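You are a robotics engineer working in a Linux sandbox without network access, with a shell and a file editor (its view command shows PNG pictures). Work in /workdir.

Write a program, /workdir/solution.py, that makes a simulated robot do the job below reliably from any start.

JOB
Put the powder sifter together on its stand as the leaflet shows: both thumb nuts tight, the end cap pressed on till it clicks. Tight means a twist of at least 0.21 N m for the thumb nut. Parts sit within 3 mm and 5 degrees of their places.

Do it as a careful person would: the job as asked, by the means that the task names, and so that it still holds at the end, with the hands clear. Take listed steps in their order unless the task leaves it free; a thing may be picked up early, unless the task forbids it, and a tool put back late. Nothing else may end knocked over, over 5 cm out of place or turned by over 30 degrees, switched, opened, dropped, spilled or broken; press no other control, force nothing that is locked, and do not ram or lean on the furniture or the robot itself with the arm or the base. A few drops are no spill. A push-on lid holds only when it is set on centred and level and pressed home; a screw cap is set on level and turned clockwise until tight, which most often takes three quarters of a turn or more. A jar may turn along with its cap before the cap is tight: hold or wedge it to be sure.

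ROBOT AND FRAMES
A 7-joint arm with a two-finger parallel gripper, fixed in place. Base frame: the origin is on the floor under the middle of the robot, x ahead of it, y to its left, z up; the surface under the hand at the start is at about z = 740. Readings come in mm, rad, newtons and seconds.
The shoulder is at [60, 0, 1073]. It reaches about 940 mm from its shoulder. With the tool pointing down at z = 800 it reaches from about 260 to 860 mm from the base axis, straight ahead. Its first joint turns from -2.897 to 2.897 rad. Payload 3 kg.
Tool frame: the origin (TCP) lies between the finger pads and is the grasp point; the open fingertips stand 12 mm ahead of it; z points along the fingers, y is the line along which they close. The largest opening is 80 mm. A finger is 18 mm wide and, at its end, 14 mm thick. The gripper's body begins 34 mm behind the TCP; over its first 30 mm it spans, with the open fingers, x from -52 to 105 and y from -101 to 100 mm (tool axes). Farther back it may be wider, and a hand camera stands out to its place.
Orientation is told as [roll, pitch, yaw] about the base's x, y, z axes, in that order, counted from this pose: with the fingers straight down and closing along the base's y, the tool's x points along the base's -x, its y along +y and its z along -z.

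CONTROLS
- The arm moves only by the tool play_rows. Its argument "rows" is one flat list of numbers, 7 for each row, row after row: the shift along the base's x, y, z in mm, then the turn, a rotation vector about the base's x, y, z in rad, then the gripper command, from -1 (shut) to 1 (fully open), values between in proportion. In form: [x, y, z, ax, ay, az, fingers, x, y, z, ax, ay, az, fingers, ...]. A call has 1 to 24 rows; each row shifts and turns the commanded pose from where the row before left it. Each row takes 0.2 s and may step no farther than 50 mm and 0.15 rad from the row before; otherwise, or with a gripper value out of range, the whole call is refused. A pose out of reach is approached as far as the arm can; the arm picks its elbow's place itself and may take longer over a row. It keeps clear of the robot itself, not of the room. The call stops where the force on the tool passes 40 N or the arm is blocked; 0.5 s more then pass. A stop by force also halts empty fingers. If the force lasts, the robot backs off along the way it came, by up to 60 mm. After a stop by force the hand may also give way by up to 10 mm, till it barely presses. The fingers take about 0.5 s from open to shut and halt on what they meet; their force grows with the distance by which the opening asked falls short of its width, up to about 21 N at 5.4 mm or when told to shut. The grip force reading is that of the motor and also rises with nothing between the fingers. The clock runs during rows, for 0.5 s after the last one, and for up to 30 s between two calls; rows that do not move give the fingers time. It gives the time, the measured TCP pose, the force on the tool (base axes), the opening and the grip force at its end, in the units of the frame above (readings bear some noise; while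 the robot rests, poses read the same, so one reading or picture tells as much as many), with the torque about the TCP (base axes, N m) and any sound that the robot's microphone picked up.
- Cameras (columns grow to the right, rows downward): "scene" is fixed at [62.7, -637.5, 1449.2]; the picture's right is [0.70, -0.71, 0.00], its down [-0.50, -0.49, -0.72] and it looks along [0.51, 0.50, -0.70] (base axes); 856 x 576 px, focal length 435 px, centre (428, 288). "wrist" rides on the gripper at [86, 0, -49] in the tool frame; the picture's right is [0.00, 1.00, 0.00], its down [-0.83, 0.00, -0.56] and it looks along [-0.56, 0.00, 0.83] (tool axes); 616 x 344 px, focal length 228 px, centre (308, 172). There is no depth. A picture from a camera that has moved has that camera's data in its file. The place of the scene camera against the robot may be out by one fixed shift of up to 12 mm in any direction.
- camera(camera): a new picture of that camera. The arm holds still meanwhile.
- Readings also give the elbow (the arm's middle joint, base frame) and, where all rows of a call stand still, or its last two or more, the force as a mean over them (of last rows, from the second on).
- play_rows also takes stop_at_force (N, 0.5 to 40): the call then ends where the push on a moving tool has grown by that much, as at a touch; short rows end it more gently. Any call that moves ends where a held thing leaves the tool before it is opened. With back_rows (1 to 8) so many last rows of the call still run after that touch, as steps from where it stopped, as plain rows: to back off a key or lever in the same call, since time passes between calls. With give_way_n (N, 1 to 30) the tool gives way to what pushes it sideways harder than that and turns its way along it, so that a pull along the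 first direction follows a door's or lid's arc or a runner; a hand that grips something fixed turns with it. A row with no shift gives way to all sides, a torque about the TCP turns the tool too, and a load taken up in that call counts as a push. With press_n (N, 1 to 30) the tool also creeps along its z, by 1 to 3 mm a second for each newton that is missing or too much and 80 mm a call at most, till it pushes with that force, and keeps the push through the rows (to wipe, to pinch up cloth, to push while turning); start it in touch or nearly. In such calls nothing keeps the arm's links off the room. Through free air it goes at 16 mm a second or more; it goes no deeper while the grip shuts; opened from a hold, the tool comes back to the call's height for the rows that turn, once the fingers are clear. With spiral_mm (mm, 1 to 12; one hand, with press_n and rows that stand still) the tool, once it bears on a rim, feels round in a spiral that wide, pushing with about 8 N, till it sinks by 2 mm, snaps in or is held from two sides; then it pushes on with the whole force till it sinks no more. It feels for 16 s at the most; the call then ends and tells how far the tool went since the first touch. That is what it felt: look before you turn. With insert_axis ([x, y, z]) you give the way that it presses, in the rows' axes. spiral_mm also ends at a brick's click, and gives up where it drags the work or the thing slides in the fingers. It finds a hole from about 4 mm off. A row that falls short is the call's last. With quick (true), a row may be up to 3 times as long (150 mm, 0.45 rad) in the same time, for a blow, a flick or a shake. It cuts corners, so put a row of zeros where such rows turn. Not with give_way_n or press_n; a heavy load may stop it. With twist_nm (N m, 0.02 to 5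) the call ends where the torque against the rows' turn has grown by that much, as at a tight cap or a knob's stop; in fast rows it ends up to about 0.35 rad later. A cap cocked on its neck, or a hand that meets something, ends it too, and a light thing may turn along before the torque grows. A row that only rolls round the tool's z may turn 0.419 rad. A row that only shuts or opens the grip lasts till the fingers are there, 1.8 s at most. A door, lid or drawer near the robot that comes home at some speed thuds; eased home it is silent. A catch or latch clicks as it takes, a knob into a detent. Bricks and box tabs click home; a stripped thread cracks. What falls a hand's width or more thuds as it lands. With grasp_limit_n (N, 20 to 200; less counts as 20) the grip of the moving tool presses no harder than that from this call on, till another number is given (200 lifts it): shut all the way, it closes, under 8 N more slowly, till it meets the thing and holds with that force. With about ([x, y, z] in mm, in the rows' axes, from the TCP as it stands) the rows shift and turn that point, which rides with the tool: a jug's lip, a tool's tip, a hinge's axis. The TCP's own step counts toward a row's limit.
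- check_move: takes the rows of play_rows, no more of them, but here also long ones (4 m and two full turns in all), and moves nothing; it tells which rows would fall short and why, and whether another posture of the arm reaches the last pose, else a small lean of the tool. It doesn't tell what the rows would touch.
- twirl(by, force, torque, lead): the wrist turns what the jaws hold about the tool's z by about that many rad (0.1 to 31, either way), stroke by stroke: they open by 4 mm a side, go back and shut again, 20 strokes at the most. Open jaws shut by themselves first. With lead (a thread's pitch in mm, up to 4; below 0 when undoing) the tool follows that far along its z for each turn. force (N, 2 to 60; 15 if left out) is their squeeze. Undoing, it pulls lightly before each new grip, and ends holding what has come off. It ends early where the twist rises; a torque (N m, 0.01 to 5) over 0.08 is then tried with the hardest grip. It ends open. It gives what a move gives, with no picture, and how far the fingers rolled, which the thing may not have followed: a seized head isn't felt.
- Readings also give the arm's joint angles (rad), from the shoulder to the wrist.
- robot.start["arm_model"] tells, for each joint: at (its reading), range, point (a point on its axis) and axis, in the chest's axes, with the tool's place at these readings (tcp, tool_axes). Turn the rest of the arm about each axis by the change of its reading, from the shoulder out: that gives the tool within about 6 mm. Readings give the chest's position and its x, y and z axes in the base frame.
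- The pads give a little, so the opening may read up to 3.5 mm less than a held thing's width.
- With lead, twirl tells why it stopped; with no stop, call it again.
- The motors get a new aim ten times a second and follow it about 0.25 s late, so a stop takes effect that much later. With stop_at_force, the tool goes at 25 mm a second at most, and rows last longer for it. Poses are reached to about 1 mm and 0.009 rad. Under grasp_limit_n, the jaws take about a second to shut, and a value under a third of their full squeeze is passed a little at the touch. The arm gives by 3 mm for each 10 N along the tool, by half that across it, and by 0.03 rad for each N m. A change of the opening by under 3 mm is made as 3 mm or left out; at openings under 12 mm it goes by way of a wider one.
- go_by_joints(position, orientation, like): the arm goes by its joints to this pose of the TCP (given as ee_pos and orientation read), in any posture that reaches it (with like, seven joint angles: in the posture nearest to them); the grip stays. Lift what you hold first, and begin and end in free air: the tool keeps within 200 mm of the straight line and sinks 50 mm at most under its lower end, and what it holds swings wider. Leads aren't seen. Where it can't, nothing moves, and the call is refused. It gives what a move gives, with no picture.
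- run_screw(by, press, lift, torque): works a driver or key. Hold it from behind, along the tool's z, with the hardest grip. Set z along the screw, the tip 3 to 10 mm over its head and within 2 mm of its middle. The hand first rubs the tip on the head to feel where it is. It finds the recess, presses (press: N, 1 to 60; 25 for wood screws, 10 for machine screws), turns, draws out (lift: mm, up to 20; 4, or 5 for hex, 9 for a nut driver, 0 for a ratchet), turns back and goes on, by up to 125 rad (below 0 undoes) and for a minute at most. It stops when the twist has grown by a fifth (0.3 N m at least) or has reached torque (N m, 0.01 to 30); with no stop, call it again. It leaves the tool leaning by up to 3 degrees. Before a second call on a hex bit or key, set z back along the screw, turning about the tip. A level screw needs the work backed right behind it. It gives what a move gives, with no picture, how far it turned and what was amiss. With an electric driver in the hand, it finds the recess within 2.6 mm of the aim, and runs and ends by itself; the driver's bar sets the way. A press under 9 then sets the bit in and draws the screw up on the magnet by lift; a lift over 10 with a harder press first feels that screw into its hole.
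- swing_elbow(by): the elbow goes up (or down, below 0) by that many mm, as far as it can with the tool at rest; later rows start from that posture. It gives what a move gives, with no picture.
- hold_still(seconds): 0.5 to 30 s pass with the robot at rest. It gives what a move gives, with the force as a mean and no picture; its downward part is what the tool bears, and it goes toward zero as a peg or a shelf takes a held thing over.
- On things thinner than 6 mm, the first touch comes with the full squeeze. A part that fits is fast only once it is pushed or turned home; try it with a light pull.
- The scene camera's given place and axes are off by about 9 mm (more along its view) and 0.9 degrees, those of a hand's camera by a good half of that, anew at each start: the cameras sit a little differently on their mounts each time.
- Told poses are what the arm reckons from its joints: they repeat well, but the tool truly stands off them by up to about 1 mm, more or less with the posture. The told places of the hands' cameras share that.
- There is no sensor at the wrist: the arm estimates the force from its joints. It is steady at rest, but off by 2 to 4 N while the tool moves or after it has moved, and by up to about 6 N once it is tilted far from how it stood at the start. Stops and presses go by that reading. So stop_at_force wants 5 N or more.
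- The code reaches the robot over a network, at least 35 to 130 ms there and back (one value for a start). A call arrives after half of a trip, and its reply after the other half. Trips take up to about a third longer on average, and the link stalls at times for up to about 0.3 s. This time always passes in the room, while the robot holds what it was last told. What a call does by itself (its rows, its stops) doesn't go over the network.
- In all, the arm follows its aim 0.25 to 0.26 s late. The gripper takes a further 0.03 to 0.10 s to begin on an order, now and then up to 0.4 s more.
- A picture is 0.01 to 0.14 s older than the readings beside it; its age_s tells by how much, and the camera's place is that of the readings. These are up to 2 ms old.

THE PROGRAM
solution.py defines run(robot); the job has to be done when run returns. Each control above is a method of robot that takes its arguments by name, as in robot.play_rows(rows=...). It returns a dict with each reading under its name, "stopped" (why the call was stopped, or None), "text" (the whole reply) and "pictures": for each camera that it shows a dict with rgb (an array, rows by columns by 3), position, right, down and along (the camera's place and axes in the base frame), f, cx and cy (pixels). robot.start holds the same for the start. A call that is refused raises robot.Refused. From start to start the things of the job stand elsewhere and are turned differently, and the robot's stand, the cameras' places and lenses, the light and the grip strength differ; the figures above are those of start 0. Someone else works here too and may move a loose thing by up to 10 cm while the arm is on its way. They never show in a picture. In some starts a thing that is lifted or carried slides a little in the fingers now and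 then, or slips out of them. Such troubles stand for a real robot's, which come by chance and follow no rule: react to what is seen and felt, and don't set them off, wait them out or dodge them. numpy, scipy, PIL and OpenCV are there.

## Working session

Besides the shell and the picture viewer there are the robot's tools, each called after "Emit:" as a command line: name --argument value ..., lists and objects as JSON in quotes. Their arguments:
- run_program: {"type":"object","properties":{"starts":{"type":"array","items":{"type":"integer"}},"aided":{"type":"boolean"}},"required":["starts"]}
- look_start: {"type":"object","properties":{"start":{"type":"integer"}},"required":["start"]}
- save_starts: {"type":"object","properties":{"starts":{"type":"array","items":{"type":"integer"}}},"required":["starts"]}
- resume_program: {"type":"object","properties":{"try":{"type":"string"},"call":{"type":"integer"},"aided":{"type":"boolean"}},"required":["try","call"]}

Start 0 reads:
clock: 0.0
ee_pos: [478.2, -118.3, 1159.7]
orientation: [0.0, 0.0, 0.0]
ft_force: [0.0, 0.0, 0.0]
wrist_torque: [0.0, 0.0, 0.0]
gripper_width: 79.9
grip_force: 0.0
joint angles: [-0.251, -0.393, -0.021, 2.251, -0.009, 1.285, -0.269]
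elbow: [16.1, 8.9, 1397.1]
chest position: [-0.1, 0.2, 1073.1]
chest axes: [[1.0, 0.0, 0.0], [0.0, 1.0, 0.0], [0.0, 0.0, 1.0]]
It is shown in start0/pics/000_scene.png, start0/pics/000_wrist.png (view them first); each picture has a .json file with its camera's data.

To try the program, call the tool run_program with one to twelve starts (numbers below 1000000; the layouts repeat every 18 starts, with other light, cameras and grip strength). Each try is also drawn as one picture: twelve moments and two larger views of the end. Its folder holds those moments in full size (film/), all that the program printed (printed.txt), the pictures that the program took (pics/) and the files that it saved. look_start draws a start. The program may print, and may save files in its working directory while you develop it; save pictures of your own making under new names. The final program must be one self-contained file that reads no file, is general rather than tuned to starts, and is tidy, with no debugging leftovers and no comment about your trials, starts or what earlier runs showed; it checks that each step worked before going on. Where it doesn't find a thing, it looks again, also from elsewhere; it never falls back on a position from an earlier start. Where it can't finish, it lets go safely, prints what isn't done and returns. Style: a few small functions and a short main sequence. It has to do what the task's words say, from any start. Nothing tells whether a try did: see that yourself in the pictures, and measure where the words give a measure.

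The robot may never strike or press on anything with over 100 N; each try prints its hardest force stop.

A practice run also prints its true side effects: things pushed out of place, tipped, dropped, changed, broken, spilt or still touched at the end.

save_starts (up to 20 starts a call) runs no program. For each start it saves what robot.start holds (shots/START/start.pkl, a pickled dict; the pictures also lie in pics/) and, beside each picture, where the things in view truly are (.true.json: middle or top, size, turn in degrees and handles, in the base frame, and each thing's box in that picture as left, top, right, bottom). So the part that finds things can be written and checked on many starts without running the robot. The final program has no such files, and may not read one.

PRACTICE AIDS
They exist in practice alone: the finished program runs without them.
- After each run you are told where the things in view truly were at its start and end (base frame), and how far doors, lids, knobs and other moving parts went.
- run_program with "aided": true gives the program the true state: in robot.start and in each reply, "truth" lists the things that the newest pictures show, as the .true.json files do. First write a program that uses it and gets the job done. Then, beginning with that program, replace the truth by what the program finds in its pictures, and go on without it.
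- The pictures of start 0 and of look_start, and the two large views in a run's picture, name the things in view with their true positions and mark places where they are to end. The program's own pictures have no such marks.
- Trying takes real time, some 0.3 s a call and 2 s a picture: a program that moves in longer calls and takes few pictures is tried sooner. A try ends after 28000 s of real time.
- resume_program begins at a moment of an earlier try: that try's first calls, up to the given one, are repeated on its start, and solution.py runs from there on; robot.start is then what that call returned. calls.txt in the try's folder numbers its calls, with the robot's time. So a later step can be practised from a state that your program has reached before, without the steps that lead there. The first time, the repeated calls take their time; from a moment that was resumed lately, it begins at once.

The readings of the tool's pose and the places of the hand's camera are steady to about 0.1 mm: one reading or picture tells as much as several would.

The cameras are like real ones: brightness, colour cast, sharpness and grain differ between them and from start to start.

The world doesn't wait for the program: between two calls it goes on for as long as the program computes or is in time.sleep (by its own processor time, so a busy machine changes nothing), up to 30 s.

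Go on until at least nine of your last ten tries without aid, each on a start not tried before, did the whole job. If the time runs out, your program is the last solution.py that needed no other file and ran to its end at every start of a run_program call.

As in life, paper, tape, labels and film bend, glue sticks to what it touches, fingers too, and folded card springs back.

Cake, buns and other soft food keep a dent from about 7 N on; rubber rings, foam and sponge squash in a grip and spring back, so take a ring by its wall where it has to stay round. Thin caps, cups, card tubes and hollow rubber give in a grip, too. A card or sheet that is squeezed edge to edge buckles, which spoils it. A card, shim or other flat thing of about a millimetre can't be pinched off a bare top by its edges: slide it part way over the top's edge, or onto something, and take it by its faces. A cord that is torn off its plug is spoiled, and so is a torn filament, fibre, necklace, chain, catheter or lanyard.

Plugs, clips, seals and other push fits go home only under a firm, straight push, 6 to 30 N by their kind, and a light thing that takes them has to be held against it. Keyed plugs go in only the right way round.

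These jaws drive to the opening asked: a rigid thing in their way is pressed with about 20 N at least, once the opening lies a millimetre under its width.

```bash
cd /workdir; ls -laR . | head -60; cat start0/pics/*.json; nproc; free -g; python3 -c "import sys,cv2,numpy,scipy; print(sys.version, cv2.__version__, numpy.__version__, scipy.__version__)"
```

```text
.:
total 16
drwxr-xr-x  4 agent agent 4096 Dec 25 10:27 .
drwxr-xr-x 22 root  root  4096 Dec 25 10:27 ..
drwxr-xr-x  2 agent agent 4096 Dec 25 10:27 pics
drwxr-xr-x  3 agent agent 4096 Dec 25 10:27 start0

./pics:
total 8
drwxr-xr-x 2 agent agent 4096 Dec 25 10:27 .
drwxr-xr-x 4 agent agent 4096 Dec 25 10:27 ..

./start0:
total 12
drwxr-xr-x 3 agent agent 4096 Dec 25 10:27 .
drwxr-xr-x 4 agent agent 4096 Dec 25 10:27 ..
drwxr-xr-x 2 agent agent 4096 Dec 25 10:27 pics

./start0/pics:
total 952
drwxr-xr-x 2 agent agent   4096 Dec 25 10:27 .
drwxr-xr-x 3 agent agent   4096 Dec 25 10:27 ..
-rw-r--r-- 1 agent agent    195 Jan  1  1970 000_scene.json
-rw-r--r-- 1 agent agent 634729 Jan  1  1970 000_scene.png
-rw-r--r-- 1 agent agent    194 Jan  1  1970 000_wrist.json
-rw-r--r-- 1 agent agent 319833 Jan  1  1970 000_wrist.png
{"position": [62.7, -637.5, 1449.2], "right": [0.7022, -0.7119, 0.0], "down": [-0.4962, -0.4894, -0.7171], "along": [0.5105, 0.5036, -0.697], "f": 435.3, "cx": 428.0, "cy": 288.0, "age_s": 0.094}{"position": [392.5, -118.4, 1209.3], "right": [0.0003, 1.0, 0.0006], "down": [0.8279, -0.0007, 0.5609], "along": [0.5609, 0.0003, -0.8279], "f": 228.3, "cx": 308.0, "cy": 172.0, "age_s": 0.024}2
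               total        used        free      shared  buff/cache   available
Mem:               3           0           3           0           0           3
Swap:              0           0           0
3.13.15 (main, Aug  5 2026, 12:25:43) [GCC 15.3.0] 4.12.0 2.3.5 1.16.1
```

View /workdir/start0/pics/000_scene.png

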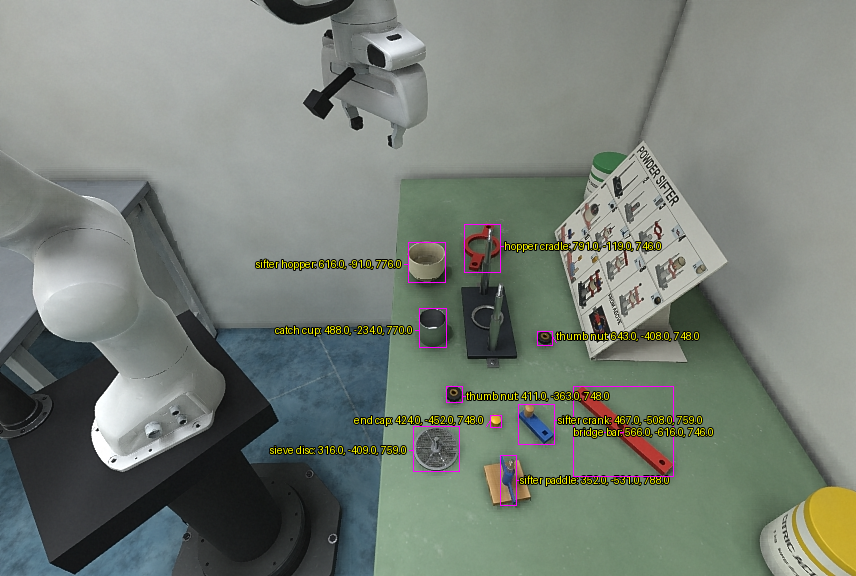

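View /workdir/start0/pics/000_wrist.png

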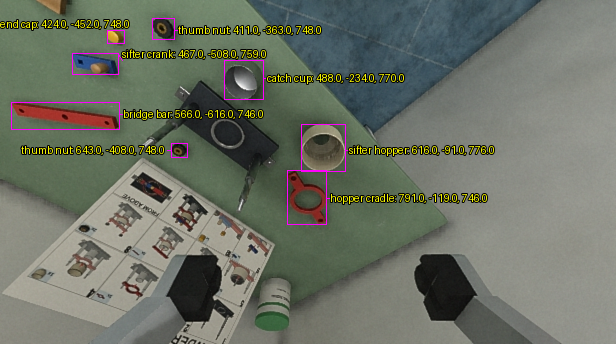

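Emit:
save_starts --starts '[0,1,2,3,4,5,6,7,8,9,10,11,12,13,14,15,16,17]'

```text
shots/0: start.pkl, pics/000_scene.true.json, pics/000_wrist.true.json
shots/1: start.pkl, pics/000_scene.true.json, pics/000_wrist.true.json
shots/2: start.pkl, pics/000_scene.true.json, pics/000_wrist.true.json
shots/3: start.pkl, pics/000_scene.true.json, pics/000_wrist.true.json
shots/4: start.pkl, pics/000_scene.true.json, pics/000_wrist.true.json
shots/5: start.pkl, pics/000_scene.true.json, pics/000_wrist.true.json
shots/6: start.pkl, pics/000_scene.true.json, pics/000_wrist.true.json
shots/7: start.pkl, pics/000_scene.true.json, pics/000_wrist.true.json
shots/8: start.pkl, pics/000_scene.true.json, pics/000_wrist.true.json
shots/9: start.pkl, pics/000_scene.true.json, pics/000_wrist.true.json
shots/10: start.pkl, pics/000_scene.true.json, pics/000_wrist.true.json
shots/11: start.pkl, pics/000_scene.true.json, pics/000_wrist.true.json
shots/12: start.pkl, pics/000_scene.true.json, pics/000_wrist.true.json
shots/13: start.pkl, pics/000_scene.true.json, pics/000_wrist.true.json
shots/14: start.pkl, pics/000_scene.true.json, pics/000_wrist.true.json
shots/15: start.pkl, pics/000_scene.true.json, pics/000_wrist.true.json
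shots/16: start.pkl, pics/000_scene.true.json, pics/000_wrist.true.json
shots/17: start.pkl, pics/000_scene.true.json, pics/000_wrist.true.json
```

```bash
cd /workdir; ls -R shots | head -30; cat shots/0/pics/*scene*.true.json
```

```text
shots:
0
1
10
11
12
13
14
15
16
17
2
3
4
5
6
7
8
9

shots/0:
pics
start.pkl

shots/0/pics:
000_scene.json
000_scene.png
000_scene.true.json
000_wrist.json
000_wrist.png
{"time_s": 0.0, "things": [{"name": "catch cup", "centre": [488.0, -234.0, 770.0], "size": [55.0, 55.0, 60.0], "yaw": 143.0, "tilt": 0, "foot_top_z": [740.0, 800.0], "box": [419, 308, 446, 347]}, {"name": "hopper cradle", "centre": [791.0, -119.0, 746.0], "size": [186.0, 94.0, 12.0], "yaw": 26.0, "tilt": 0, "foot_top_z": [740.0, 752.0], "box": [464, 224, 500, 272]}, {"name": "sifter hopper", "centre": [616.0, -91.0, 776.0], "size": [86.0, 86.0, 72.0], "yaw": -55.0, "tilt": 0, "foot_top_z": [740.0, 812.0], "box": [408, 242, 445, 282]}, {"name": "sieve disc", "centre": [316.0, -409.0, 759.0], "size": [78.0, 78.0, 38.0], "yaw": -107.0, "tilt": 0, "foot_top_z": [740.0, 778.0], "box": [413, 426, 459, 471]}, {"name": "sifter paddle", "centre": [352.0, -531.0, 788.0], "size": [74.0, 16.0, 72.0], "yaw": -126.0, "tilt": 0, "foot_top_z": [752.0, 824.0], "box": [500, 455, 516, 505]}, {"name": "bridge bar", "centre": [566.0, -616.0, 746.0], "size": [186.0, 24.0, 12.0], "yaw": 81.0, "tilt": 0, "foot_top_z": [740.0, 752.0], "box": [573, 386, 673, 476]}, {"name": "sifter crank", "centre": [467.0, -508.0, 759.0], "size": [64.0, 22.0, 39.0], "yaw": 80.0, "tilt": 0, "foot_top_z": [740.0, 779.0], "box": [518, 404, 554, 444]}, {"name": "thumb nut", "centre": [411.0, -363.0, 748.0], "size": [29.0, 29.0, 16.0], "yaw": -26.0, "tilt": 0, "foot_top_z": [740.0, 756.0], "box": [446, 386, 462, 402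]}, {"name": "thumb nut", "centre": [643.0, -408.0, 748.0], "size": [29.0, 29.0, 16.0], "yaw": -103.0, "tilt": 0, "foot_top_z": [740.0, 756.0], "box": [537, 331, 552, 345]}, {"name": "end cap", "centre": [424.0, -452.0, 748.0], "size": [18.0, 18.0, 15.0], "yaw": -51.0, "tilt": 0, "foot_top_z": [740.0, 755.0], "box": [490, 415, 501, 427]}]}
```

```bash
cd /workdir; cat > /tmp/a.py <<'E'
import pickle,json,numpy as np
from PIL import Image
s=pickle.load(open('shots/0/start.pkl','rb'))
for k,v in s.items():
    if k=='pictures':
        for n,p in v.items(): print(n,{a:(b.shape if a=='rgb' else b) for a,b in p.items()})
    else: print(k,v)
ims=[]
for i in range(18):
    s=pickle.load(open(f'shots/{i}/start.pkl','rb'))
    ims.append(s['pictures']['scene']['rgb'])
    print(i,s['ee_pos'],s['orientation'],s['pictures']['scene']['position'],s['pictures']['scene']['f'],s['pictures']['wrist']['f'],ims[-1].shape, s['chest_position'] if 'chest_position' in s else '')
for j in range(2):
    M=np.vstack([np.hstack([np.array(Image.fromarray(ims[j*9+r*3+c]).resize((642,432))) for c in range(3)]) for r in range(3)])
    Image.fromarray(M).save(f'/tmp/m{j}.jpg',quality=90)
E
python3 /tmp/a.py
```

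```text
stopped None
text clock: 0.0
ee_pos: [478.2, -118.3, 1159.7]
orientation: [0.0, 0.0, 0.0]
ft_force: [0.0, 0.0, 0.0]
wrist_torque: [0.0, 0.0, 0.0]
gripper_width: 79.9
grip_force: 0.0
joint angles: [-0.251, -0.393, -0.021, 2.251, -0.009, 1.285, -0.269]
elbow: [16.1, 8.9, 1397.1]
chest position: [-0.1, 0.2, 1073.1]
chest axes: [[1.0, 0.0, 0.0], [0.0, 1.0, 0.0], [0.0, 0.0, 1.0]]
clock 0.0
ee_pos [478.2, -118.3, 1159.7]
orientation [0.0, 0.0, 0.0]
ft_force [0.0, 0.0, 0.0]
wrist_torque [0.0, 0.0, 0.0]
gripper_width 79.9
grip_force 0.0
joint angles [-0.251, -0.393, -0.021, 2.251, -0.009, 1.285, -0.269]
elbow [16.1, 8.9, 1397.1]
chest position [-0.1, 0.2, 1073.1]
chest axes [[1.0, 0.0, 0.0], [0.0, 1.0, 0.0], [0.0, 0.0, 1.0]]
scene {'position': array([  62.7, -637.5, 1449.2]), 'right': array([ 0.7022, -0.7119,  0.    ]), 'down': array([-0.4962, -0.4894, -0.7171]), 'along': array([ 0.5105,  0.5036, -0.697 ]), 'f': 435.3, 'cx': 428.0, 'cy': 288.0, 'age_s': 0.094, 'rgb': (576, 856, 3)}
wrist {'position': array([ 392.5, -118.4, 1209.3]), 'right': array([3.e-04, 1.e+00, 6.e-04]), 'down': array([ 8.279e-01, -7.000e-04,  5.609e-01]), 'along': array([ 5.609e-01,  3.000e-04, -8.279e-01]), 'f': 228.3, 'cx': 308.0, 'cy': 172.0, 'age_s': 0.024, 'rgb': (344, 616, 3)}
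arm_model {'at': [-0.25133, -0.39287, -0.02094, 2.25078, -0.00855, 1.28439, -0.26808], 'range': [[-2.86234, 2.86234], [-1.72788, 1.72788], [-2.86234, 2.86234], [0.10472, 3.03687], [-2.86234, 2.86234], [-0.57596, 3.12414], [-3.64774, 2.07694]], 'point': [[60.0, 0.0, 0.0], [60.0, 0.0, 0.0], [-57.2, 30.1, 291.9], [16.2, 9.5, 323.5], [393.6, -95.0, 293.9], [393.6, -95.0, 293.9], [478.4, -118.4, 186.8]], 'axis': [[0.0, 0.0, 1.0], [0.2487, 0.9686, 0.0], [-0.3708, 0.0952, 0.9238], [0.2674, 0.9636, 0.008], [0.9247, -0.2543, -0.2833], [0.2651, 0.9642, -0.0002], [-0.0008, 0.0, -1.0]], 'slides': [False, False, False, False, False, False, False], 'tcp': [478.3, -118.4, 86.8], 'tool_axes': [[-1.0, 0.0002, 0.0008], [0.0002, 1.0, 0.0], [-0.0008, 0.0, -1.0]]}
0 [478.2, -118.3, 1159.7] [0.0, 0.0, 0.0] [  62.7 -637.5 1449.2] 435.3 228.3 (576, 856, 3) 
1 [285.0, 482.0, 1129.9] [0.0, 0.0, 0.0] [ 233.2 -480.3 1459.3] 367.9 228.3 (576, 856, 3) 
2 [86.6, 548.9, 1069.9] [0.0, 0.0, 0.0] [ 395.3  492.3 1443.4] 339.3 228.3 (576, 856, 3) 
3 [383.8, 193.6, 1138.4] [0.0, 0.0, 0.0] [ 393.7  639.3 1445. ] 368.7 228.3 (576, 856, 3) 
4 [319.1, 365.4, 1095.8] [-0.002, -0.001, 0.002] [  59.6  510.4 1286.1] 286.9 228.3 (576, 856, 3) 
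5 [401.4, 85.3, 1164.7] [0.0, 0.0, 0.002] [  60.5  639.3 1446.8] 286.9 228.3 (576, 856, 3) 
6 [324.6, 370.1, 1167.2] [0.0, 0.0, 0.0] [  59.4  642.  1445. ] 342.1 228.3 (576, 856, 3) 
7 [360.8, 323.9, 1088.2] [0.0, 0.0, 0.0] [  66.3  499.9 1287.8] 341.9 228.3 (576, 856, 3) 
8 [103.7, 505.2, 1147.1] [0.0, 0.0, -0.002] [ 393.2  644.8 1443.2] 306.5 228.3 (576, 856, 3) 
9 [300.8, 349.8, 1123.5] [0.0, 0.0, 0.002] [ 396.6  638.2 1445. ] 343.1 228.3 (576, 856, 3) 
10 [376.9, 163.9, 1068.1] [0.0, 0.0, -0.002] [  59.2  494.4 1444.1] 305.5 228.3 (576, 856, 3) 
11 [-33.7, 484.3, 1072.8] [0.0, 0.002, 0.0] [  60.9  504.1 1444.7] 286.9 228.3 (576, 856, 3) 
12 [422.0, 244.1, 1175.9] [0.0, 0.0, 0.0] [ 214.3  637.  1446.3] 286.9 228.3 (576, 856, 3) 
13 [489.6, -5.9, 1150.3] [0.0, 0.0, -0.002] [ 219.8  483.4 1288.1] 286.9 228.3 (576, 856, 3) 
14 [462.7, 252.0, 1094.6] [0.0, 0.0, 0.0] [ 225.5  497.  1442.6] 302.7 228.3 (576, 856, 3) 
15 [369.8, 108.6, 1113.1] [0.0, 0.0, 0.0] [ 225.   491.6 1443.8] 318.8 228.3 (576, 856, 3) 
16 [334.2, 424.5, 1077.5] [0.0, 0.0, 0.0] [ 389.7  644.3 1444.7] 340.2 228.3 (576, 856, 3) 
17 [454.2, 204.6, 1166.6] [-0.002, 0.003, 0.0] [ 234.8  496.4 1446.9] 380.8 228.3 (576, 856, 3) 
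```

View /tmp/m0.jpg

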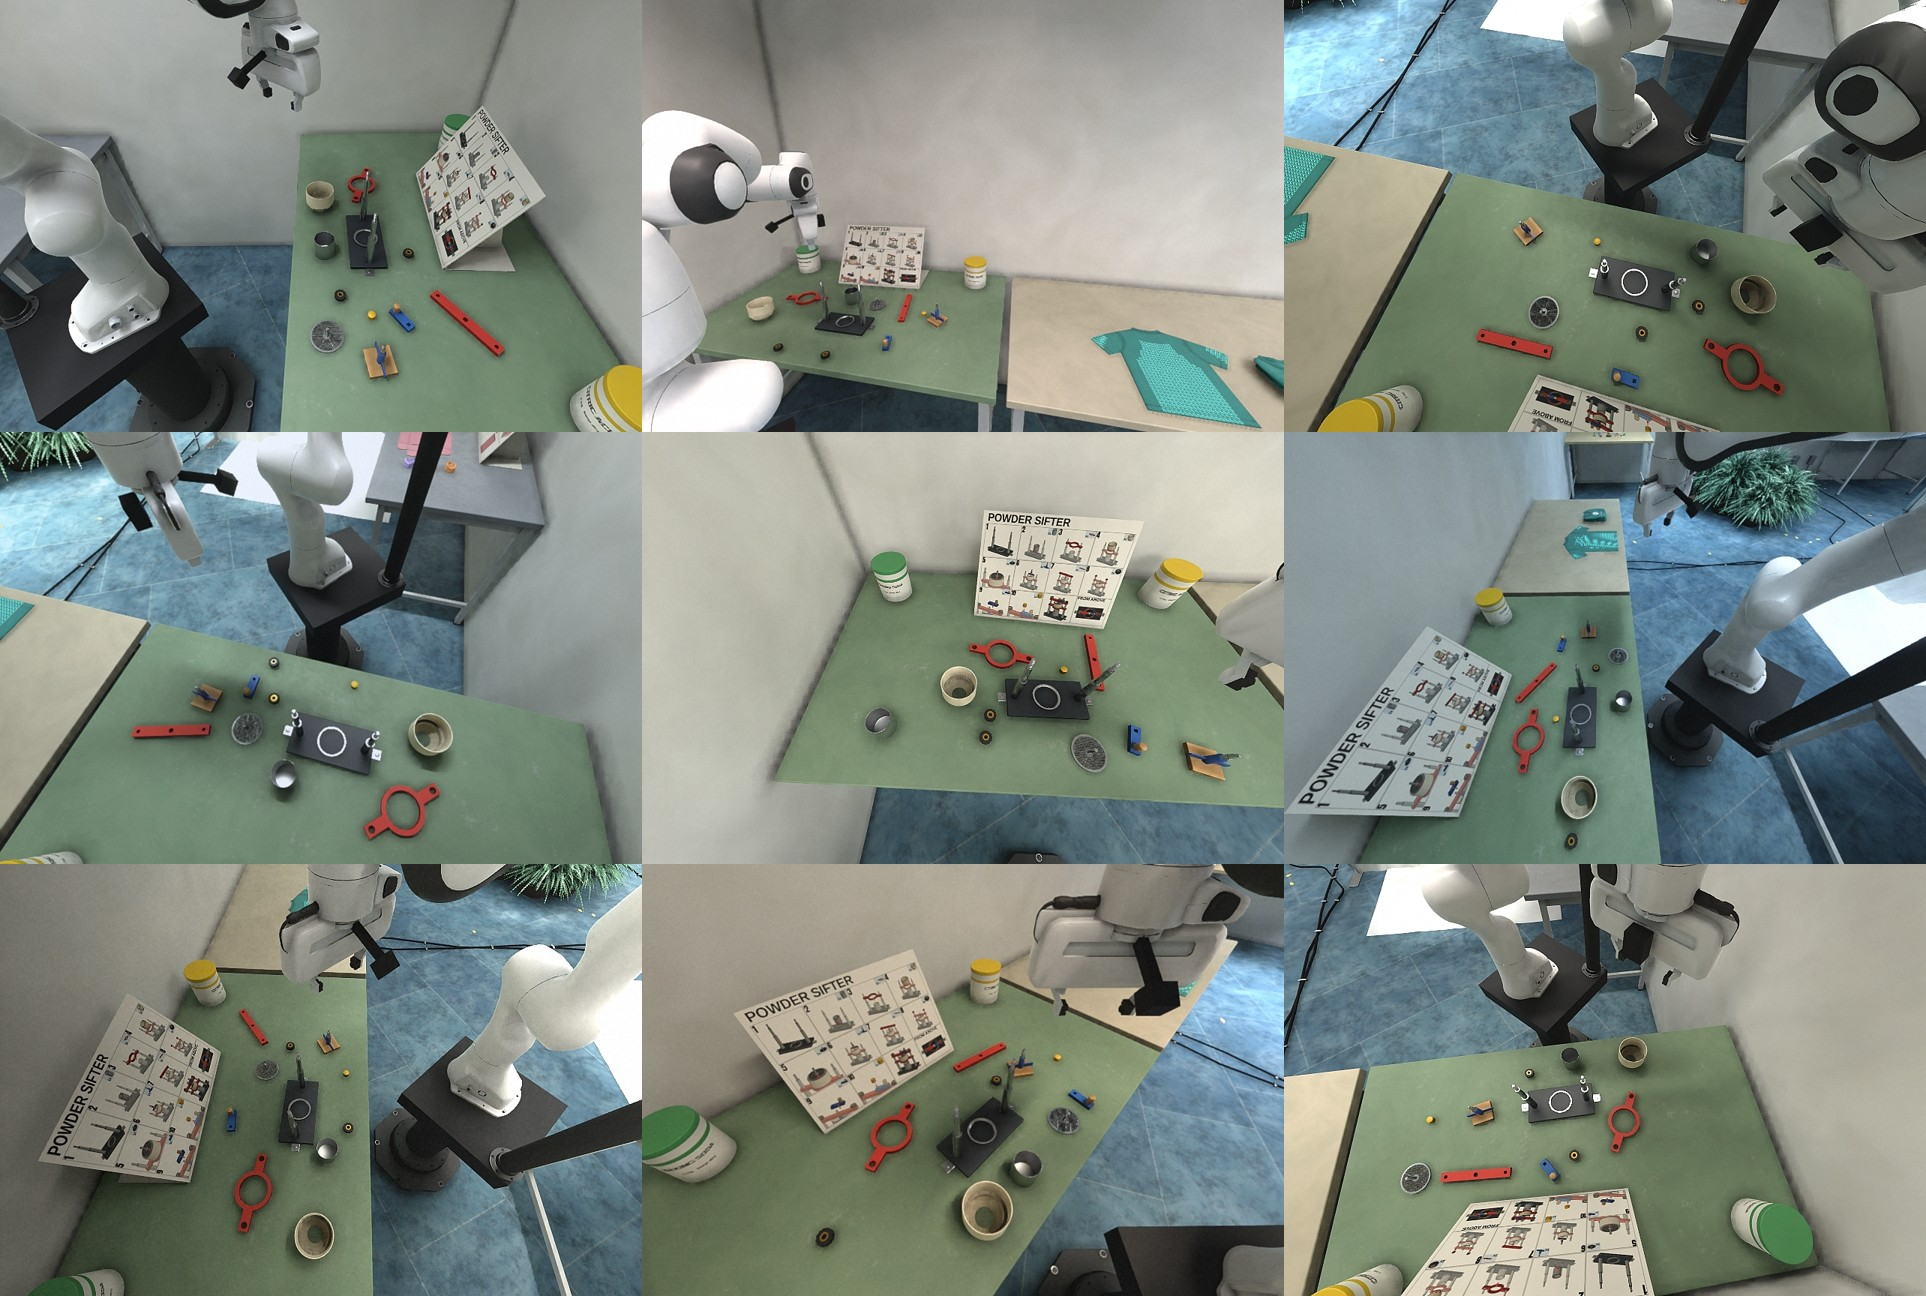

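View /tmp/m1.jpg

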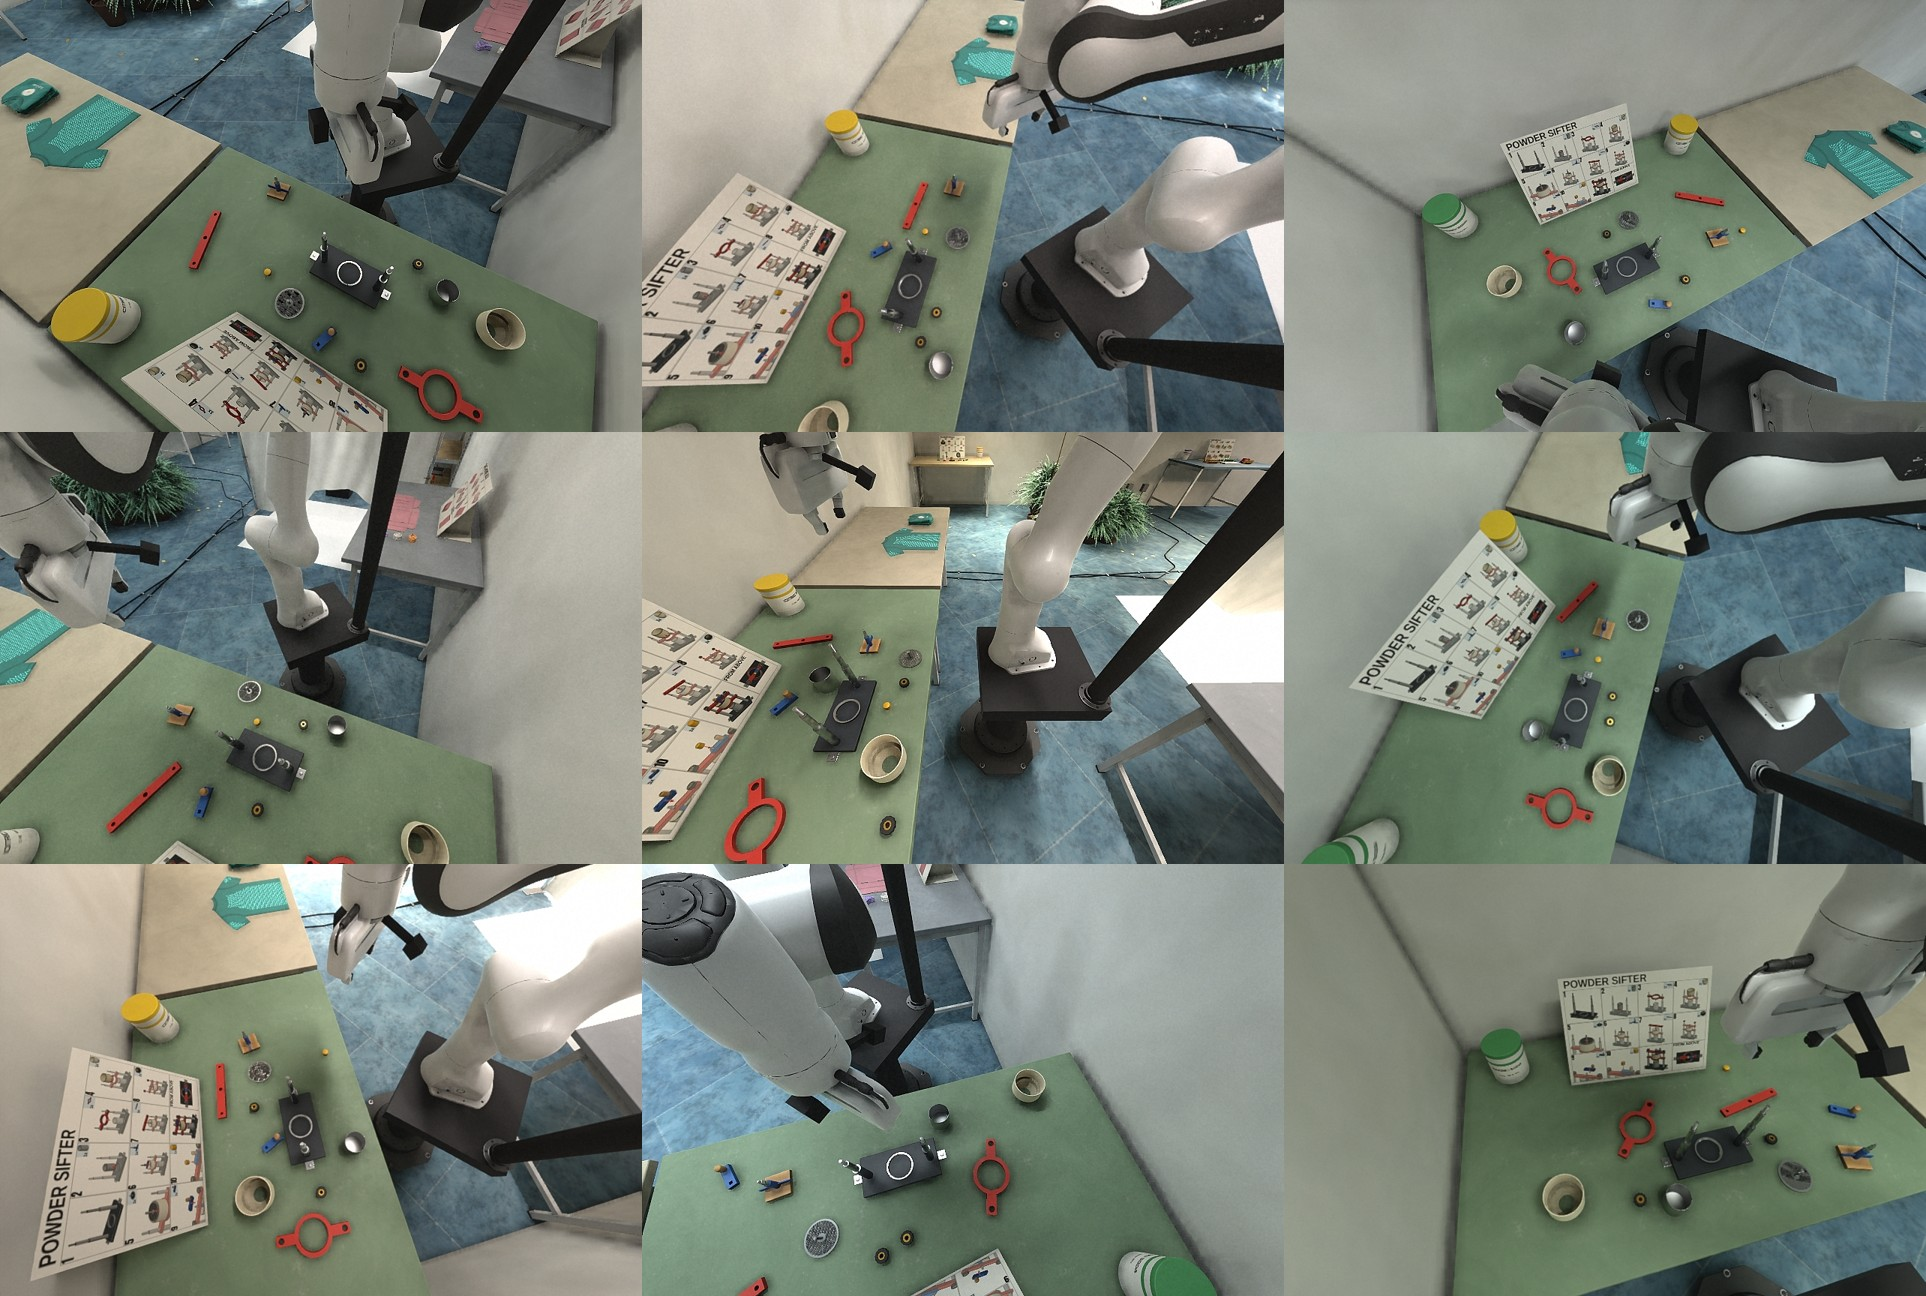

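```bash
cd /workdir; cat > /tmp/a.py <<'E'
import json,numpy as np
for i in range(18):
    T={}
    for c in ('scene','wrist'):
        for t in json.load(open(f'shots/{i}/pics/000_{c}.true.json'))['things']:
            T[(t['name'],tuple(t['centre']))]=t
    print(i,' '.join(f"{t['name'].split()[-1][:4]}({np.hypot(*t['centre'][:2]):.0f},{np.degrees(np.arctan2(t['centre'][1],t['centre'][0])):.0f},y{t['yaw']:.0f})" for t in T.values()), {tuple(t['size'])for t in T.values()} if i in(0,1,5) else '', {t['foot_top_z'][0] for t in T.values()})
E
python3 /tmp/a.py
```

```text
0 cup(541,-26,y143) crad(800,-9,y26) hopp(623,-8,y-55) disc(517,-52,y-107) padd(637,-56,y-126) bar(837,-47,y81) cran(690,-47,y80) nut(548,-41,y-26) nut(762,-32,y-103) cap(620,-47,y-51) {(78.0, 78.0, 38.0), (186.0, 94.0, 12.0), (18.0, 18.0, 15.0), (64.0, 22.0, 39.0), (29.0, 29.0, 16.0), (55.0, 55.0, 60.0), (186.0, 24.0, 12.0), (86.0, 86.0, 72.0), (74.0, 16.0, 72.0)} {752.0, 740.0}
1 cup(794,58,y-94) crad(856,73,y-38) hopp(775,83,y24) disc(774,49,y-55) padd(754,27,y-74) bar(778,40,y-124) cran(567,36,y-121) nut(540,75,y13) nut(474,56,y-84) cap(762,32,y-45) {(78.0, 78.0, 38.0), (186.0, 94.0, 12.0), (18.0, 18.0, 15.0), (64.0, 22.0, 39.0), (29.0, 29.0, 16.0), (55.0, 55.0, 60.0), (186.0, 24.0, 12.0), (86.0, 86.0, 72.0), (74.0, 16.0, 72.0)} {752.0, 740.0}
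2 cup(500,79,y50) crad(773,76,y117) hopp(641,84,y27) disc(660,37,y-21) padd(501,21,y-79) bar(750,35,y136) cran(759,56,y-49) nut(664,59,y159) nut(622,73,y-95) cap(444,45,y-143)  {752.0, 740.0}
3 cup(684,52,y-122) crad(764,72,y177) hopp(642,82,y146) disc(602,41,y65) padd(582,28,y-50) bar(691,27,y152) cran(501,37,y45) nut(414,40,y37) nut(513,45,y169) cap(463,70,y35) bloc(582,28,y-50)  {752.0, 740.0}
4 cup(748,89,y135) crad(796,62,y123) hopp(721,73,y-132) disc(507,50,y71) padd(540,23,y-61) bar(753,42,y37) cran(542,38,y-158) nut(594,73,y151) nut(636,70,y-128) cap(717,49,y16) bloc(540,23,y-61)  {752.0, 740.0}
5 cup(460,62,y173) crad(777,63,y-45) hopp(689,80,y131) disc(452,36,y9) padd(600,26,y-43) bar(751,48,y-81) cran(688,35,y-55) nut(756,85,y131) nut(534,44,y53) cap(686,61,y-93) {(78.0, 78.0, 38.0), (186.0, 94.0, 12.0), (18.0, 18.0, 15.0), (64.0, 22.0, 39.0), (29.0, 29.0, 16.0), (55.0, 55.0, 60.0), (186.0, 24.0, 12.0), (86.0, 86.0, 72.0), (74.0, 16.0, 72.0)} {752.0, 740.0}
6 cup(546,71,y179) crad(759,72,y-50) hopp(668,86,y-109) disc(705,44,y171) padd(525,30,y-14) bar(810,31,y173) cran(795,57,y-36) nut(464,66,y80) nut(648,35,y19) cap(444,43,y141)  {752.0, 740.0}
7 cup(460,55,y-90) crad(761,62,y159) hopp(498,69,y-80) disc(470,33,y29) padd(663,30,y-80) bar(766,36,y-55) cran(497,23,y-142) nut(769,79,y39) nut(663,38,y27) cap(650,19,y2) bloc(663,30,y-80)  {752.0, 740.0}
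8 cup(415,61,y141) crad(663,67,y18) hopp(516,82,y135) disc(767,19,y-12) padd(556,27,y-32) bar(724,31,y131) cran(720,47,y81) nut(421,42,y-65) nut(697,53,y38) cap(618,14,y-25)  {752.0, 740.0}
9 cup(582,83,y123) crad(794,77,y-43) hopp(688,90,y171) disc(676,46,y121) padd(445,17,y-35) bar(711,20,y64) cran(718,56,y-155) nut(494,79,y-171) nut(753,64,y146) cap(643,38,y32)  {752.0, 740.0}
10 cup(576,86,y-126) crad(798,72,y163) hopp(851,85,y22) disc(486,49,y-50) padd(565,30,y-46) bar(658,41,y-47) cran(719,56,y-90) nut(612,80,y51) nut(555,74,y-118) cap(594,49,y-163) bloc(565,30,y-46)  {752.0, 740.0}
11 cup(573,88,y2) crad(714,76,y-118) hopp(830,85,y-90) disc(691,52,y-53) padd(518,26,y-57) bar(684,27,y98) cran(407,64,y-75) nut(688,60,y-96) nut(415,47,y-122) cap(546,15,y-165)  {752.0, 740.0}
12 cup(519,78,y-119) crad(847,74,y-49) hopp(823,87,y129) disc(420,40,y-32) padd(600,26,y-35) bar(782,35,y25) cran(729,47,y-122) nut(493,67,y162) nut(711,58,y-57) cap(502,50,y-57) bloc(600,26,y-35)  {752.0, 740.0}
13 cup(634,12,y88) crad(778,36,y122) hopp(523,42,y92) disc(395,4,y-86) padd(539,-3,y-87) bar(781,-3,y13) cran(743,15,y-119) nut(588,51,y-52) nut(414,18,y-136) cap(475,25,y18) bloc(539,-3,y-87)  {752.0, 740.0}
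14 cup(735,70,y75) crad(721,87,y47) hopp(561,84,y-175) disc(490,31,y-43) padd(577,40,y-46) bar(699,35,y111) cran(655,50,y-108) nut(509,62,y-49) nut(523,70,y47) cap(565,51,y9) bloc(577,40,y-46)  {752.0, 740.0}
15 cup(411,60,y-150) crad(630,73,y41) hopp(696,59,y33) disc(653,28,y42) padd(710,20,y-33) bar(766,33,y-47) cran(621,49,y-108) nut(554,67,y134) nut(659,39,y41) cap(446,18,y-27)  {752.0, 740.0}
16 cup(524,67,y38) crad(728,69,y-153) hopp(665,90,y50) disc(699,34,y-73) padd(587,22,y-40) bar(844,21,y-22) cran(598,9,y-109) nut(761,45,y137) nut(745,49,y48) cap(884,32,y-49) bloc(587,22,y-40)  {752.0, 740.0}
17 cup(486,38,y8) crad(670,29,y138) hopp(696,51,y62) disc(374,-2,y-161) padd(419,-25,y-108) bar(589,-1,y100) cran(559,-27,y-122) nut(471,-1,y-163) nut(553,42,y-166) cap(717,-1,y141)  {752.0, 740.0}
```

Emit:
look_start --start 4

```text
clock: 0.0
ee_pos: [319.1, 365.4, 1095.8]
orientation: [-0.002, -0.001, 0.002]
ft_force: [0.0, 0.0, 0.0]
wrist_torque: [0.0, 0.0, 0.0]
gripper_width: 80.0
grip_force: 0.0
joint angles: [1.035, -0.319, -0.075, 2.347, -0.028, 1.114, 0.976]
elbow: [55.0, -20.9, 1399.1]
chest position: [0.1, 0.2, 1073.0]
chest axes: [[1.0, 0.0004, 0.0], [-0.0004, 1.0, 0.0], [0.0, 0.0, 1.0]]
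pictures: runs/002_start4/pics/000_scene.png, runs/002_start4/pics/000_wrist.png
```

View /workdir/runs/002_start4/pics/000_scene.png

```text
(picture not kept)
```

```bash
cd /workdir; ls -R runs; cat > /tmp/a.py <<'E'
import json,numpy as np,pickle
for i in range(18):
    s=pickle.load(open(f'shots/{i}/start.pkl','rb'))
    print(i,s['ee_pos'],s['joint angles'],s['chest position'],s['arm_model']['point'][0])
for t in json.load(open('shots/4/pics/000_scene.true.json'))['things']: print(t)
E
python3 /tmp/a.py
```

```text
runs:
002_start4

runs/002_start4:
pics

runs/002_start4/pics:
000_scene.json
000_scene.png
000_wrist.json
000_wrist.png
0 [478.2, -118.3, 1159.7] [-0.251, -0.393, -0.021, 2.251, -0.009, 1.285, -0.269] [-0.1, 0.2, 1073.1] [60.0, 0.0, 0.0]
1 [285.0, 482.0, 1129.9] [1.134, -0.086, -0.002, 2.016, 0.0, 1.211, 1.133] [0.0, 0.1, 1073.2] [60.0, 0.0, 0.0]
2 [86.6, 548.9, 1069.9] [1.51, 0.009, 0.012, 2.061, 0.0, 1.072, 1.522] [-0.0, -0.1, 1073.0] [60.0, 0.0, 0.0]
3 [383.8, 193.6, 1138.4] [0.476, -0.572, 0.052, 2.45, 0.03, 1.264, 0.511] [0.0, 0.1, 1072.8] [60.0, 0.0, 0.0]
4 [319.1, 365.4, 1095.8] [1.035, -0.319, -0.075, 2.347, -0.028, 1.114, 0.976] [0.1, 0.2, 1073.0] [60.0, 0.0, 0.0]
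5 [401.4, 85.3, 1164.7] [0.197, -0.661, 0.037, 2.447, 0.023, 1.356, 0.22] [-0.1, 0.0, 1073.0] [60.0, 0.0, 0.0]
6 [324.6, 370.1, 1167.2] [0.918, -0.332, 0.026, 2.176, 0.009, 1.297, 0.941] [-0.1, -0.1, 1072.9] [60.0, 0.0, 0.0]
7 [360.8, 323.9, 1088.2] [0.82, -0.332, 0.002, 2.381, 0.0, 1.093, 0.822] [0.0, 0.1, 1073.0] [60.0, 0.0, 0.0]
8 [103.7, 505.2, 1147.1] [1.223, -0.173, 0.243, 2.061, 0.044, 1.248, 1.45] [-0.1, 0.2, 1073.0] [60.0, 0.0, 0.0]
9 [300.8, 349.8, 1123.5] [1.236, -0.424, -0.237, 2.36, -0.103, 1.197, 1.054] [0.0, -0.0, 1073.0] [60.0, 0.0, 0.0]
10 [376.9, 163.9, 1068.1] [0.445, -0.597, 0.03, 2.651, 0.019, 1.087, 0.461] [0.0, 0.0, 1073.1] [60.0, 0.0, 0.0]
11 [-33.7, 484.3, 1072.8] [0.749, -0.288, 0.955, 2.243, 0.267, 1.082, 1.555] [-0.0, 0.0, 1073.1] [60.0, 0.0, 0.0]
12 [422.0, 244.1, 1175.9] [0.565, -0.391, 0.024, 2.208, 0.009, 1.323, 0.585] [-0.1, 0.0, 1073.0] [60.0, 0.0, 0.0]
13 [489.6, -5.9, 1150.3] [-0.017, -0.407, 0.003, 2.286, 0.002, 1.26, -0.014] [-0.1, 0.0, 1073.0] [60.0, 0.0, 0.0]
14 [462.7, 252.0, 1094.6] [0.541, -0.236, 0.017, 2.269, 0.005, 1.107, 0.555] [-0.1, 0.0, 1073.0] [60.0, 0.0, 0.0]
15 [369.8, 108.6, 1113.1] [0.421, -0.735, -0.07, 2.625, -0.049, 1.251, 0.384] [-0.1, 0.1, 1073.1] [60.0, 0.0, 0.0]
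16 [334.2, 424.5, 1077.5] [0.988, -0.131, 0.01, 2.204, 0.002, 1.068, 0.997] [-0.1, 0.1, 1073.0] [60.0, 0.0, 0.0]
17 [454.2, 204.6, 1166.6] [0.461, -0.365, 0.016, 2.206, 0.005, 1.302, 0.473] [-0.1, 0.1, 1072.9] [60.0, 0.0, 0.0]
{'name': 'catch cup', 'centre': [18.0, 748.0, 770.0], 'size': [55.0, 55.0, 60.0], 'yaw': 135.0, 'tilt': 0, 'foot_top_z': [740.0, 800.0], 'box': [297, 368, 340, 409]}
{'name': 'hopper cradle', 'centre': [379.0, 700.0, 746.0], 'size': [186.0, 94.0, 12.0], 'yaw': 123.0, 'tilt': 0, 'foot_top_z': [740.0, 752.0], 'box': [436, 277, 522, 316]}
{'name': 'sifter hopper', 'centre': [205.0, 691.0, 776.0], 'size': [86.0, 86.0, 72.0], 'yaw': -132.0, 'tilt': 0, 'foot_top_z': [740.0, 812.0], 'box': [398, 312, 447, 366]}
{'name': 'sieve disc', 'centre': [328.0, 387.0, 759.0], 'size': [78.0, 78.0, 38.0], 'yaw': 71.0, 'tilt': 0, 'foot_top_z': [740.0, 778.0], 'box': [571, 403, 621, 454]}
{'name': 'sifter paddle', 'centre': [498.0, 208.0, 788.0], 'size': [74.0, 16.0, 72.0], 'yaw': -61.0, 'tilt': 0, 'foot_top_z': [752.0, 824.0], 'box': [726, 428, 800, 447]}
{'name': 'bridge bar', 'centre': [560.0, 503.0, 746.0], 'size': [186.0, 24.0, 12.0], 'yaw': 37.0, 'tilt': 0, 'foot_top_z': [740.0, 752.0], 'box': [589, 269, 617, 346]}
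{'name': 'sifter crank', 'centre': [430.0, 330.0, 759.0], 'size': [64.0, 22.0, 39.0], 'yaw': -158.0, 'tilt': 0, 'foot_top_z': [740.0, 779.0], 'box': [647, 390, 674, 432]}
{'name': 'thumb nut', 'centre': [177.0, 567.0, 748.0], 'size': [29.0, 29.0, 16.0], 'yaw': 151.0, 'tilt': 0, 'foot_top_z': [740.0, 756.0], 'box': [449, 398, 467, 417]}
{'name': 'thumb nut', 'centre': [222.0, 596.0, 748.0], 'size': [29.0, 29.0, 16.0], 'yaw': -128.0, 'tilt': 0, 'foot_top_z': [740.0, 756.0], 'box': [456, 369, 473, 387]}
{'name': 'end cap', 'centre': [467.0, 544.0, 748.0], 'size': [18.0, 18.0, 15.0], 'yaw': 16.0, 'tilt': 0, 'foot_top_z': [740.0, 755.0], 'box': [556, 313, 567, 323]}
{'name': 'peg block', 'centre': [498.0, 208.0, 754.0], 'size': [60.0, 60.0, 28.0], 'yaw': -61.0, 'tilt': 0, 'foot_top_z': [740.0, 768.0], 'box': [721, 413, 777, 465]}
```

```bash
cd /workdir; mkdir -p dev; cat > dev/base.py <<'E'
import numpy as np, cv2, pickle
from scipy.spatial.transform import Rotation as Rot
DOWN = np.diag([-1.0, 1.0, -1.0])
CAM_AT = np.array([86.0, 0, -49.0])
CAM_AX = np.array([[0, 1, 0], [-0.8279, 0, -0.5609], [-0.5609, 0, 0.8279]])

def rot(reply):
    return Rot.from_euler('xyz', reply['orientation']).as_matrix() @ DOWN
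def Rz(a): return Rot.from_euler('z', a).as_matrix()

class Arm:
    def __init__(s, robot):
        s.robot = robot; s.r = robot.start; s.grip = 1.0; s.n = 0; s.log=[]
    @property
    def p(s): return np.array(s.r['ee_pos'], float)
    @property
    def R(s): return rot(s.r)
    def play(s, rows, **kw):
        s.r = s.robot.play_rows(rows=[float(v) for row in rows for v in row], **kw)
        return s.r
    def go(s, p=None, R=None, step=45, turn=0.14, **kw):
        p = s.p if p is None else np.array(p, float)
        R = s.R if R is None else R
        d = p - s.p; w = Rot.from_matrix(R @ s.R.T).as_rotvec()
        n = max(1, int(np.ceil(max(np.linalg.norm(d) / step, np.linalg.norm(w) / turn))))
        rows = [[*(d / n), *(w / n), s.grip]] * n
        for i in range(0, n, 24):
            s.play(rows[i:i + 24], **kw)
            if s.r['stopped']: print('stopped', s.r['stopped']); break
        return s.r
    def snap(s, name=''):
        r = s.robot.camera(camera='wrist')
        pic = r['pictures']['wrist']
        s.log.append(dict(name=name, pic=pic, p=s.p, R=s.R, r={k:v for k,v in r.items() if k!='pictures'}))
        return pic
    def save(s):
        pickle.dump(s.log, open('log.pkl', 'wb'))

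def look_pose(target, az, elev, dist):
    """tool pose s.t. camera looks at target along azimuth az, elevation elev (down positive)"""
    tilt = np.radians(55.88) - elev
    R = Rz(az) @ Rot.from_euler('y', -tilt).as_matrix() @ DOWN
    along = R @ CAM_AX[2]
    return np.array(target) - dist * along - R @ CAM_AT, R
E
cat > /tmp/a.py <<'E'
import pickle,numpy as np
s=pickle.load(open('shots/4/start.pkl','rb'))
def ray(c,u,v): return c['along']+c['right']*(u-c['cx'])/c['f']+c['down']*(v-c['cy'])/c['f']
def hit(c,u,v,z):
    d=ray(c,u,v); return c['position']+d*(z-c['position'][2])/d[2]
c=s['pictures']['scene']
a,b=hit(c,443,244,742),hit(c,616,262,742); print(a,b,np.linalg.norm(a-b))
for z in (900,950,980,1000):
    p,q=hit(c,457,104,z),hit(c,669,118,z); print(p,q,np.linalg.norm(p-q))
print(hit(c,540,352,755),hit(c,500,350,755),hit(c,588,357,755))
for uv in [(176,464),(306,183),(728,198),(856,498)]: print(hit(c,*uv,740))
E
python3 /tmp/a.py
```

```text
[438.58793305 862.51784626 742.        ] [708.83591923 529.8796644  742.        ] 428.5815372441571
[ 753.61520629 1133.71295607  900.        ] [1124.58382944  673.680419    900.        ] 590.9717882728895
[ 663.7401472  1052.99384754  950.        ] [986.66828561 652.53558359 950.        ] 514.4408651606275
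[ 609.81511175 1004.56238243  980.        ] [903.91895932 639.84868235 980.        ] 468.52231129326987
[ 573.86508811  972.27473901 1000.        ] [ 848.75274179  631.39074819 1000.        ] 437.9099420483648
[367.05084105 520.73774451 755.        ] [313.03755364 576.397742   755.        ] [426.46669166 451.8328572  755.        ]
[-219.87801445  811.23069276  740.        ]
[ 308.86002352 1336.97112518  740.        ]
[1189.27900947  422.69489255  740.        ]
[532.63555311  53.42064978 740.        ]
```

```bash
cd /workdir; cat dev/base.py > solution.py; cat >> solution.py <<'E'
def run(robot):
    a = Arm(robot)
    print(robot.start['truth'][0])
    A=np.array([438.6,862.5,742]); B=np.array([708.8,529.9,742]); U=np.array([126,101,263.])
    az=np.radians(39)
    p,R=look_pose(A+(B-A)*.5+U*.5, az, np.radians(32), 260)
    a.go(p,R); a.snap('all')
    for v,el in ((.72,32),(.44,32),(.16,40)):
        for u in ((.14,.38,.62,.86) if v!=.44 else (.86,.62,.38,.14)):
            p,R=look_pose(A+(B-A)*u+U*(v+0.03), az, np.radians(el), 135)
            a.go(p,R); print(p.round(),a.p, a.r['ft_force']); a.snap(f'l{u}_{v}')
    a.go(a.p+[0,0,200])
    S=np.array([367,520,800.])
    for daz,el,d in ((0,56,300),(0,25,230),(0.8,30,230),(0,80,300)):
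        p,R=look_pose(S,az+daz,np.radians(el),d)
        a.go([p[0],p[1],max(p[2],1020)],R)
        a.go(p,R); print(p.round(),a.p); a.snap('stand')
        a.go([p[0],p[1],max(p[2],1020)],R)
    a.save()
E
```

```text
(no output)
```

Emit:
run_program --starts '[4]' --aided true

```text
start 4: the program ran to its end; ended at 33 s after 43 calls; force stops 0; side effects: none; picture: runs/003_start4/film.png
truly, at the start (base frame, mm): catch cup middle [18.0, 748.0, 770.0], turned 135.0 degrees; hopper cradle middle [379.0, 700.0, 746.0], turned 123.0 degrees; sifter hopper middle [205.0, 691.0, 776.0], turned -132.0 degrees; sieve disc middle [328.0, 387.0, 759.0], turned 71.0 degrees; sifter paddle middle [498.0, 208.0, 788.0], turned -61.0 degrees; bridge bar middle [560.0, 503.0, 746.0], turned 37.0 degrees; sifter crank middle [430.0, 330.0, 759.0], turned -158.0 degrees; thumb nut middle [177.0, 567.0, 748.0], turned 151.0 degrees; thumb nut middle [222.0, 596.0, 748.0], turned -128.0 degrees; end cap middle [467.0, 544.0, 748.0], turned 16.0 degrees; peg block middle [498.0, 208.0, 754.0], turned -61.0 degrees
truly, at the end (base frame, mm): catch cup middle [18.0, 748.0, 770.0], turned 135.0 degrees; hopper cradle middle [379.0, 700.0, 746.0], turned 123.0 degrees; sifter hopper middle [205.0, 691.0, 776.0], turned -132.0 degrees; sieve disc middle [328.0, 387.0, 759.0], turned 71.0 degrees; sifter paddle middle [498.0, 208.0, 788.0], turned -61.0 degrees; bridge bar middle [560.0, 503.0, 746.0], turned 37.0 degrees; sifter crank middle [430.0, 330.0, 759.0], turned -158.0 degrees; thumb nut middle [177.0, 567.0, 748.0], turned 151.0 degrees; thumb nut middle [222.0, 596.0, 748.0], turned -128.0 degrees; end cap middle [467.0, 544.0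, 748.0], turned 16.0 degrees; leaflet middle [636.0, 764.0, 873.0], turned -50.0 degrees; peg block middle [498.0, 208.0, 754.0], turned -61.0 degrees
{'name': 'catch cup', 'centre': [18.0, 748.0, 770.0], 'size': [55.0, 55.0, 60.0], 'yaw': 135.0, 'tilt': 0, 'foot_top_z': [740.0, 800.0]}
[ 558.  882. 1001.] [ 546.   728.1 1000.8] [-0.4, -0.5, 2.6]
[ 623.  802. 1001.] [ 546.2  727.9 1001. ] [-0.4, -0.7, 2.4]
[ 688.  722. 1001.] [ 549.   726.7 1000.8] [-0.6, 0.0, 1.9]
[ 753.  642. 1001.] [ 555.8  722.4 1000.8] [0.7, 0.1, 0.3]
[718. 614. 927.] [642.9 661.1 960.7] [0.3, -1.2, 0.8]
[653. 694. 927.] [643.  661.1 959.7] [0.1, -0.9, 0.6]
[588. 774. 927.] [641.2 662.7 958.4] [0.1, -1.1, 1.4]
[523. 853. 927.] [634.3 668.5 957.4] [0.0, 0.3, 1.7]
[495. 831. 855.] [627.5 673.8 953.5] [0.7, 0.4, 2.0]
[560. 751. 855.] [623.6 675.7 949.3] [0.3, 0.6, 1.9]
[624. 671. 855.] [622.5 674.7 938.2] [0.5, 0.6, 0.9]
[689. 591. 855.] [677.4 603.  868.6] [0.9, 0.3, 1.0]
[ 303.  468. 1000.] [303.3 469.1 999.8]
[282. 451. 899.] [282.2 452.3 899.5]
[358. 420. 908.] [358.9 419.4 907.9]
[ 372.  524. 1016.] [ 371.8  523.9 1015. ]
```

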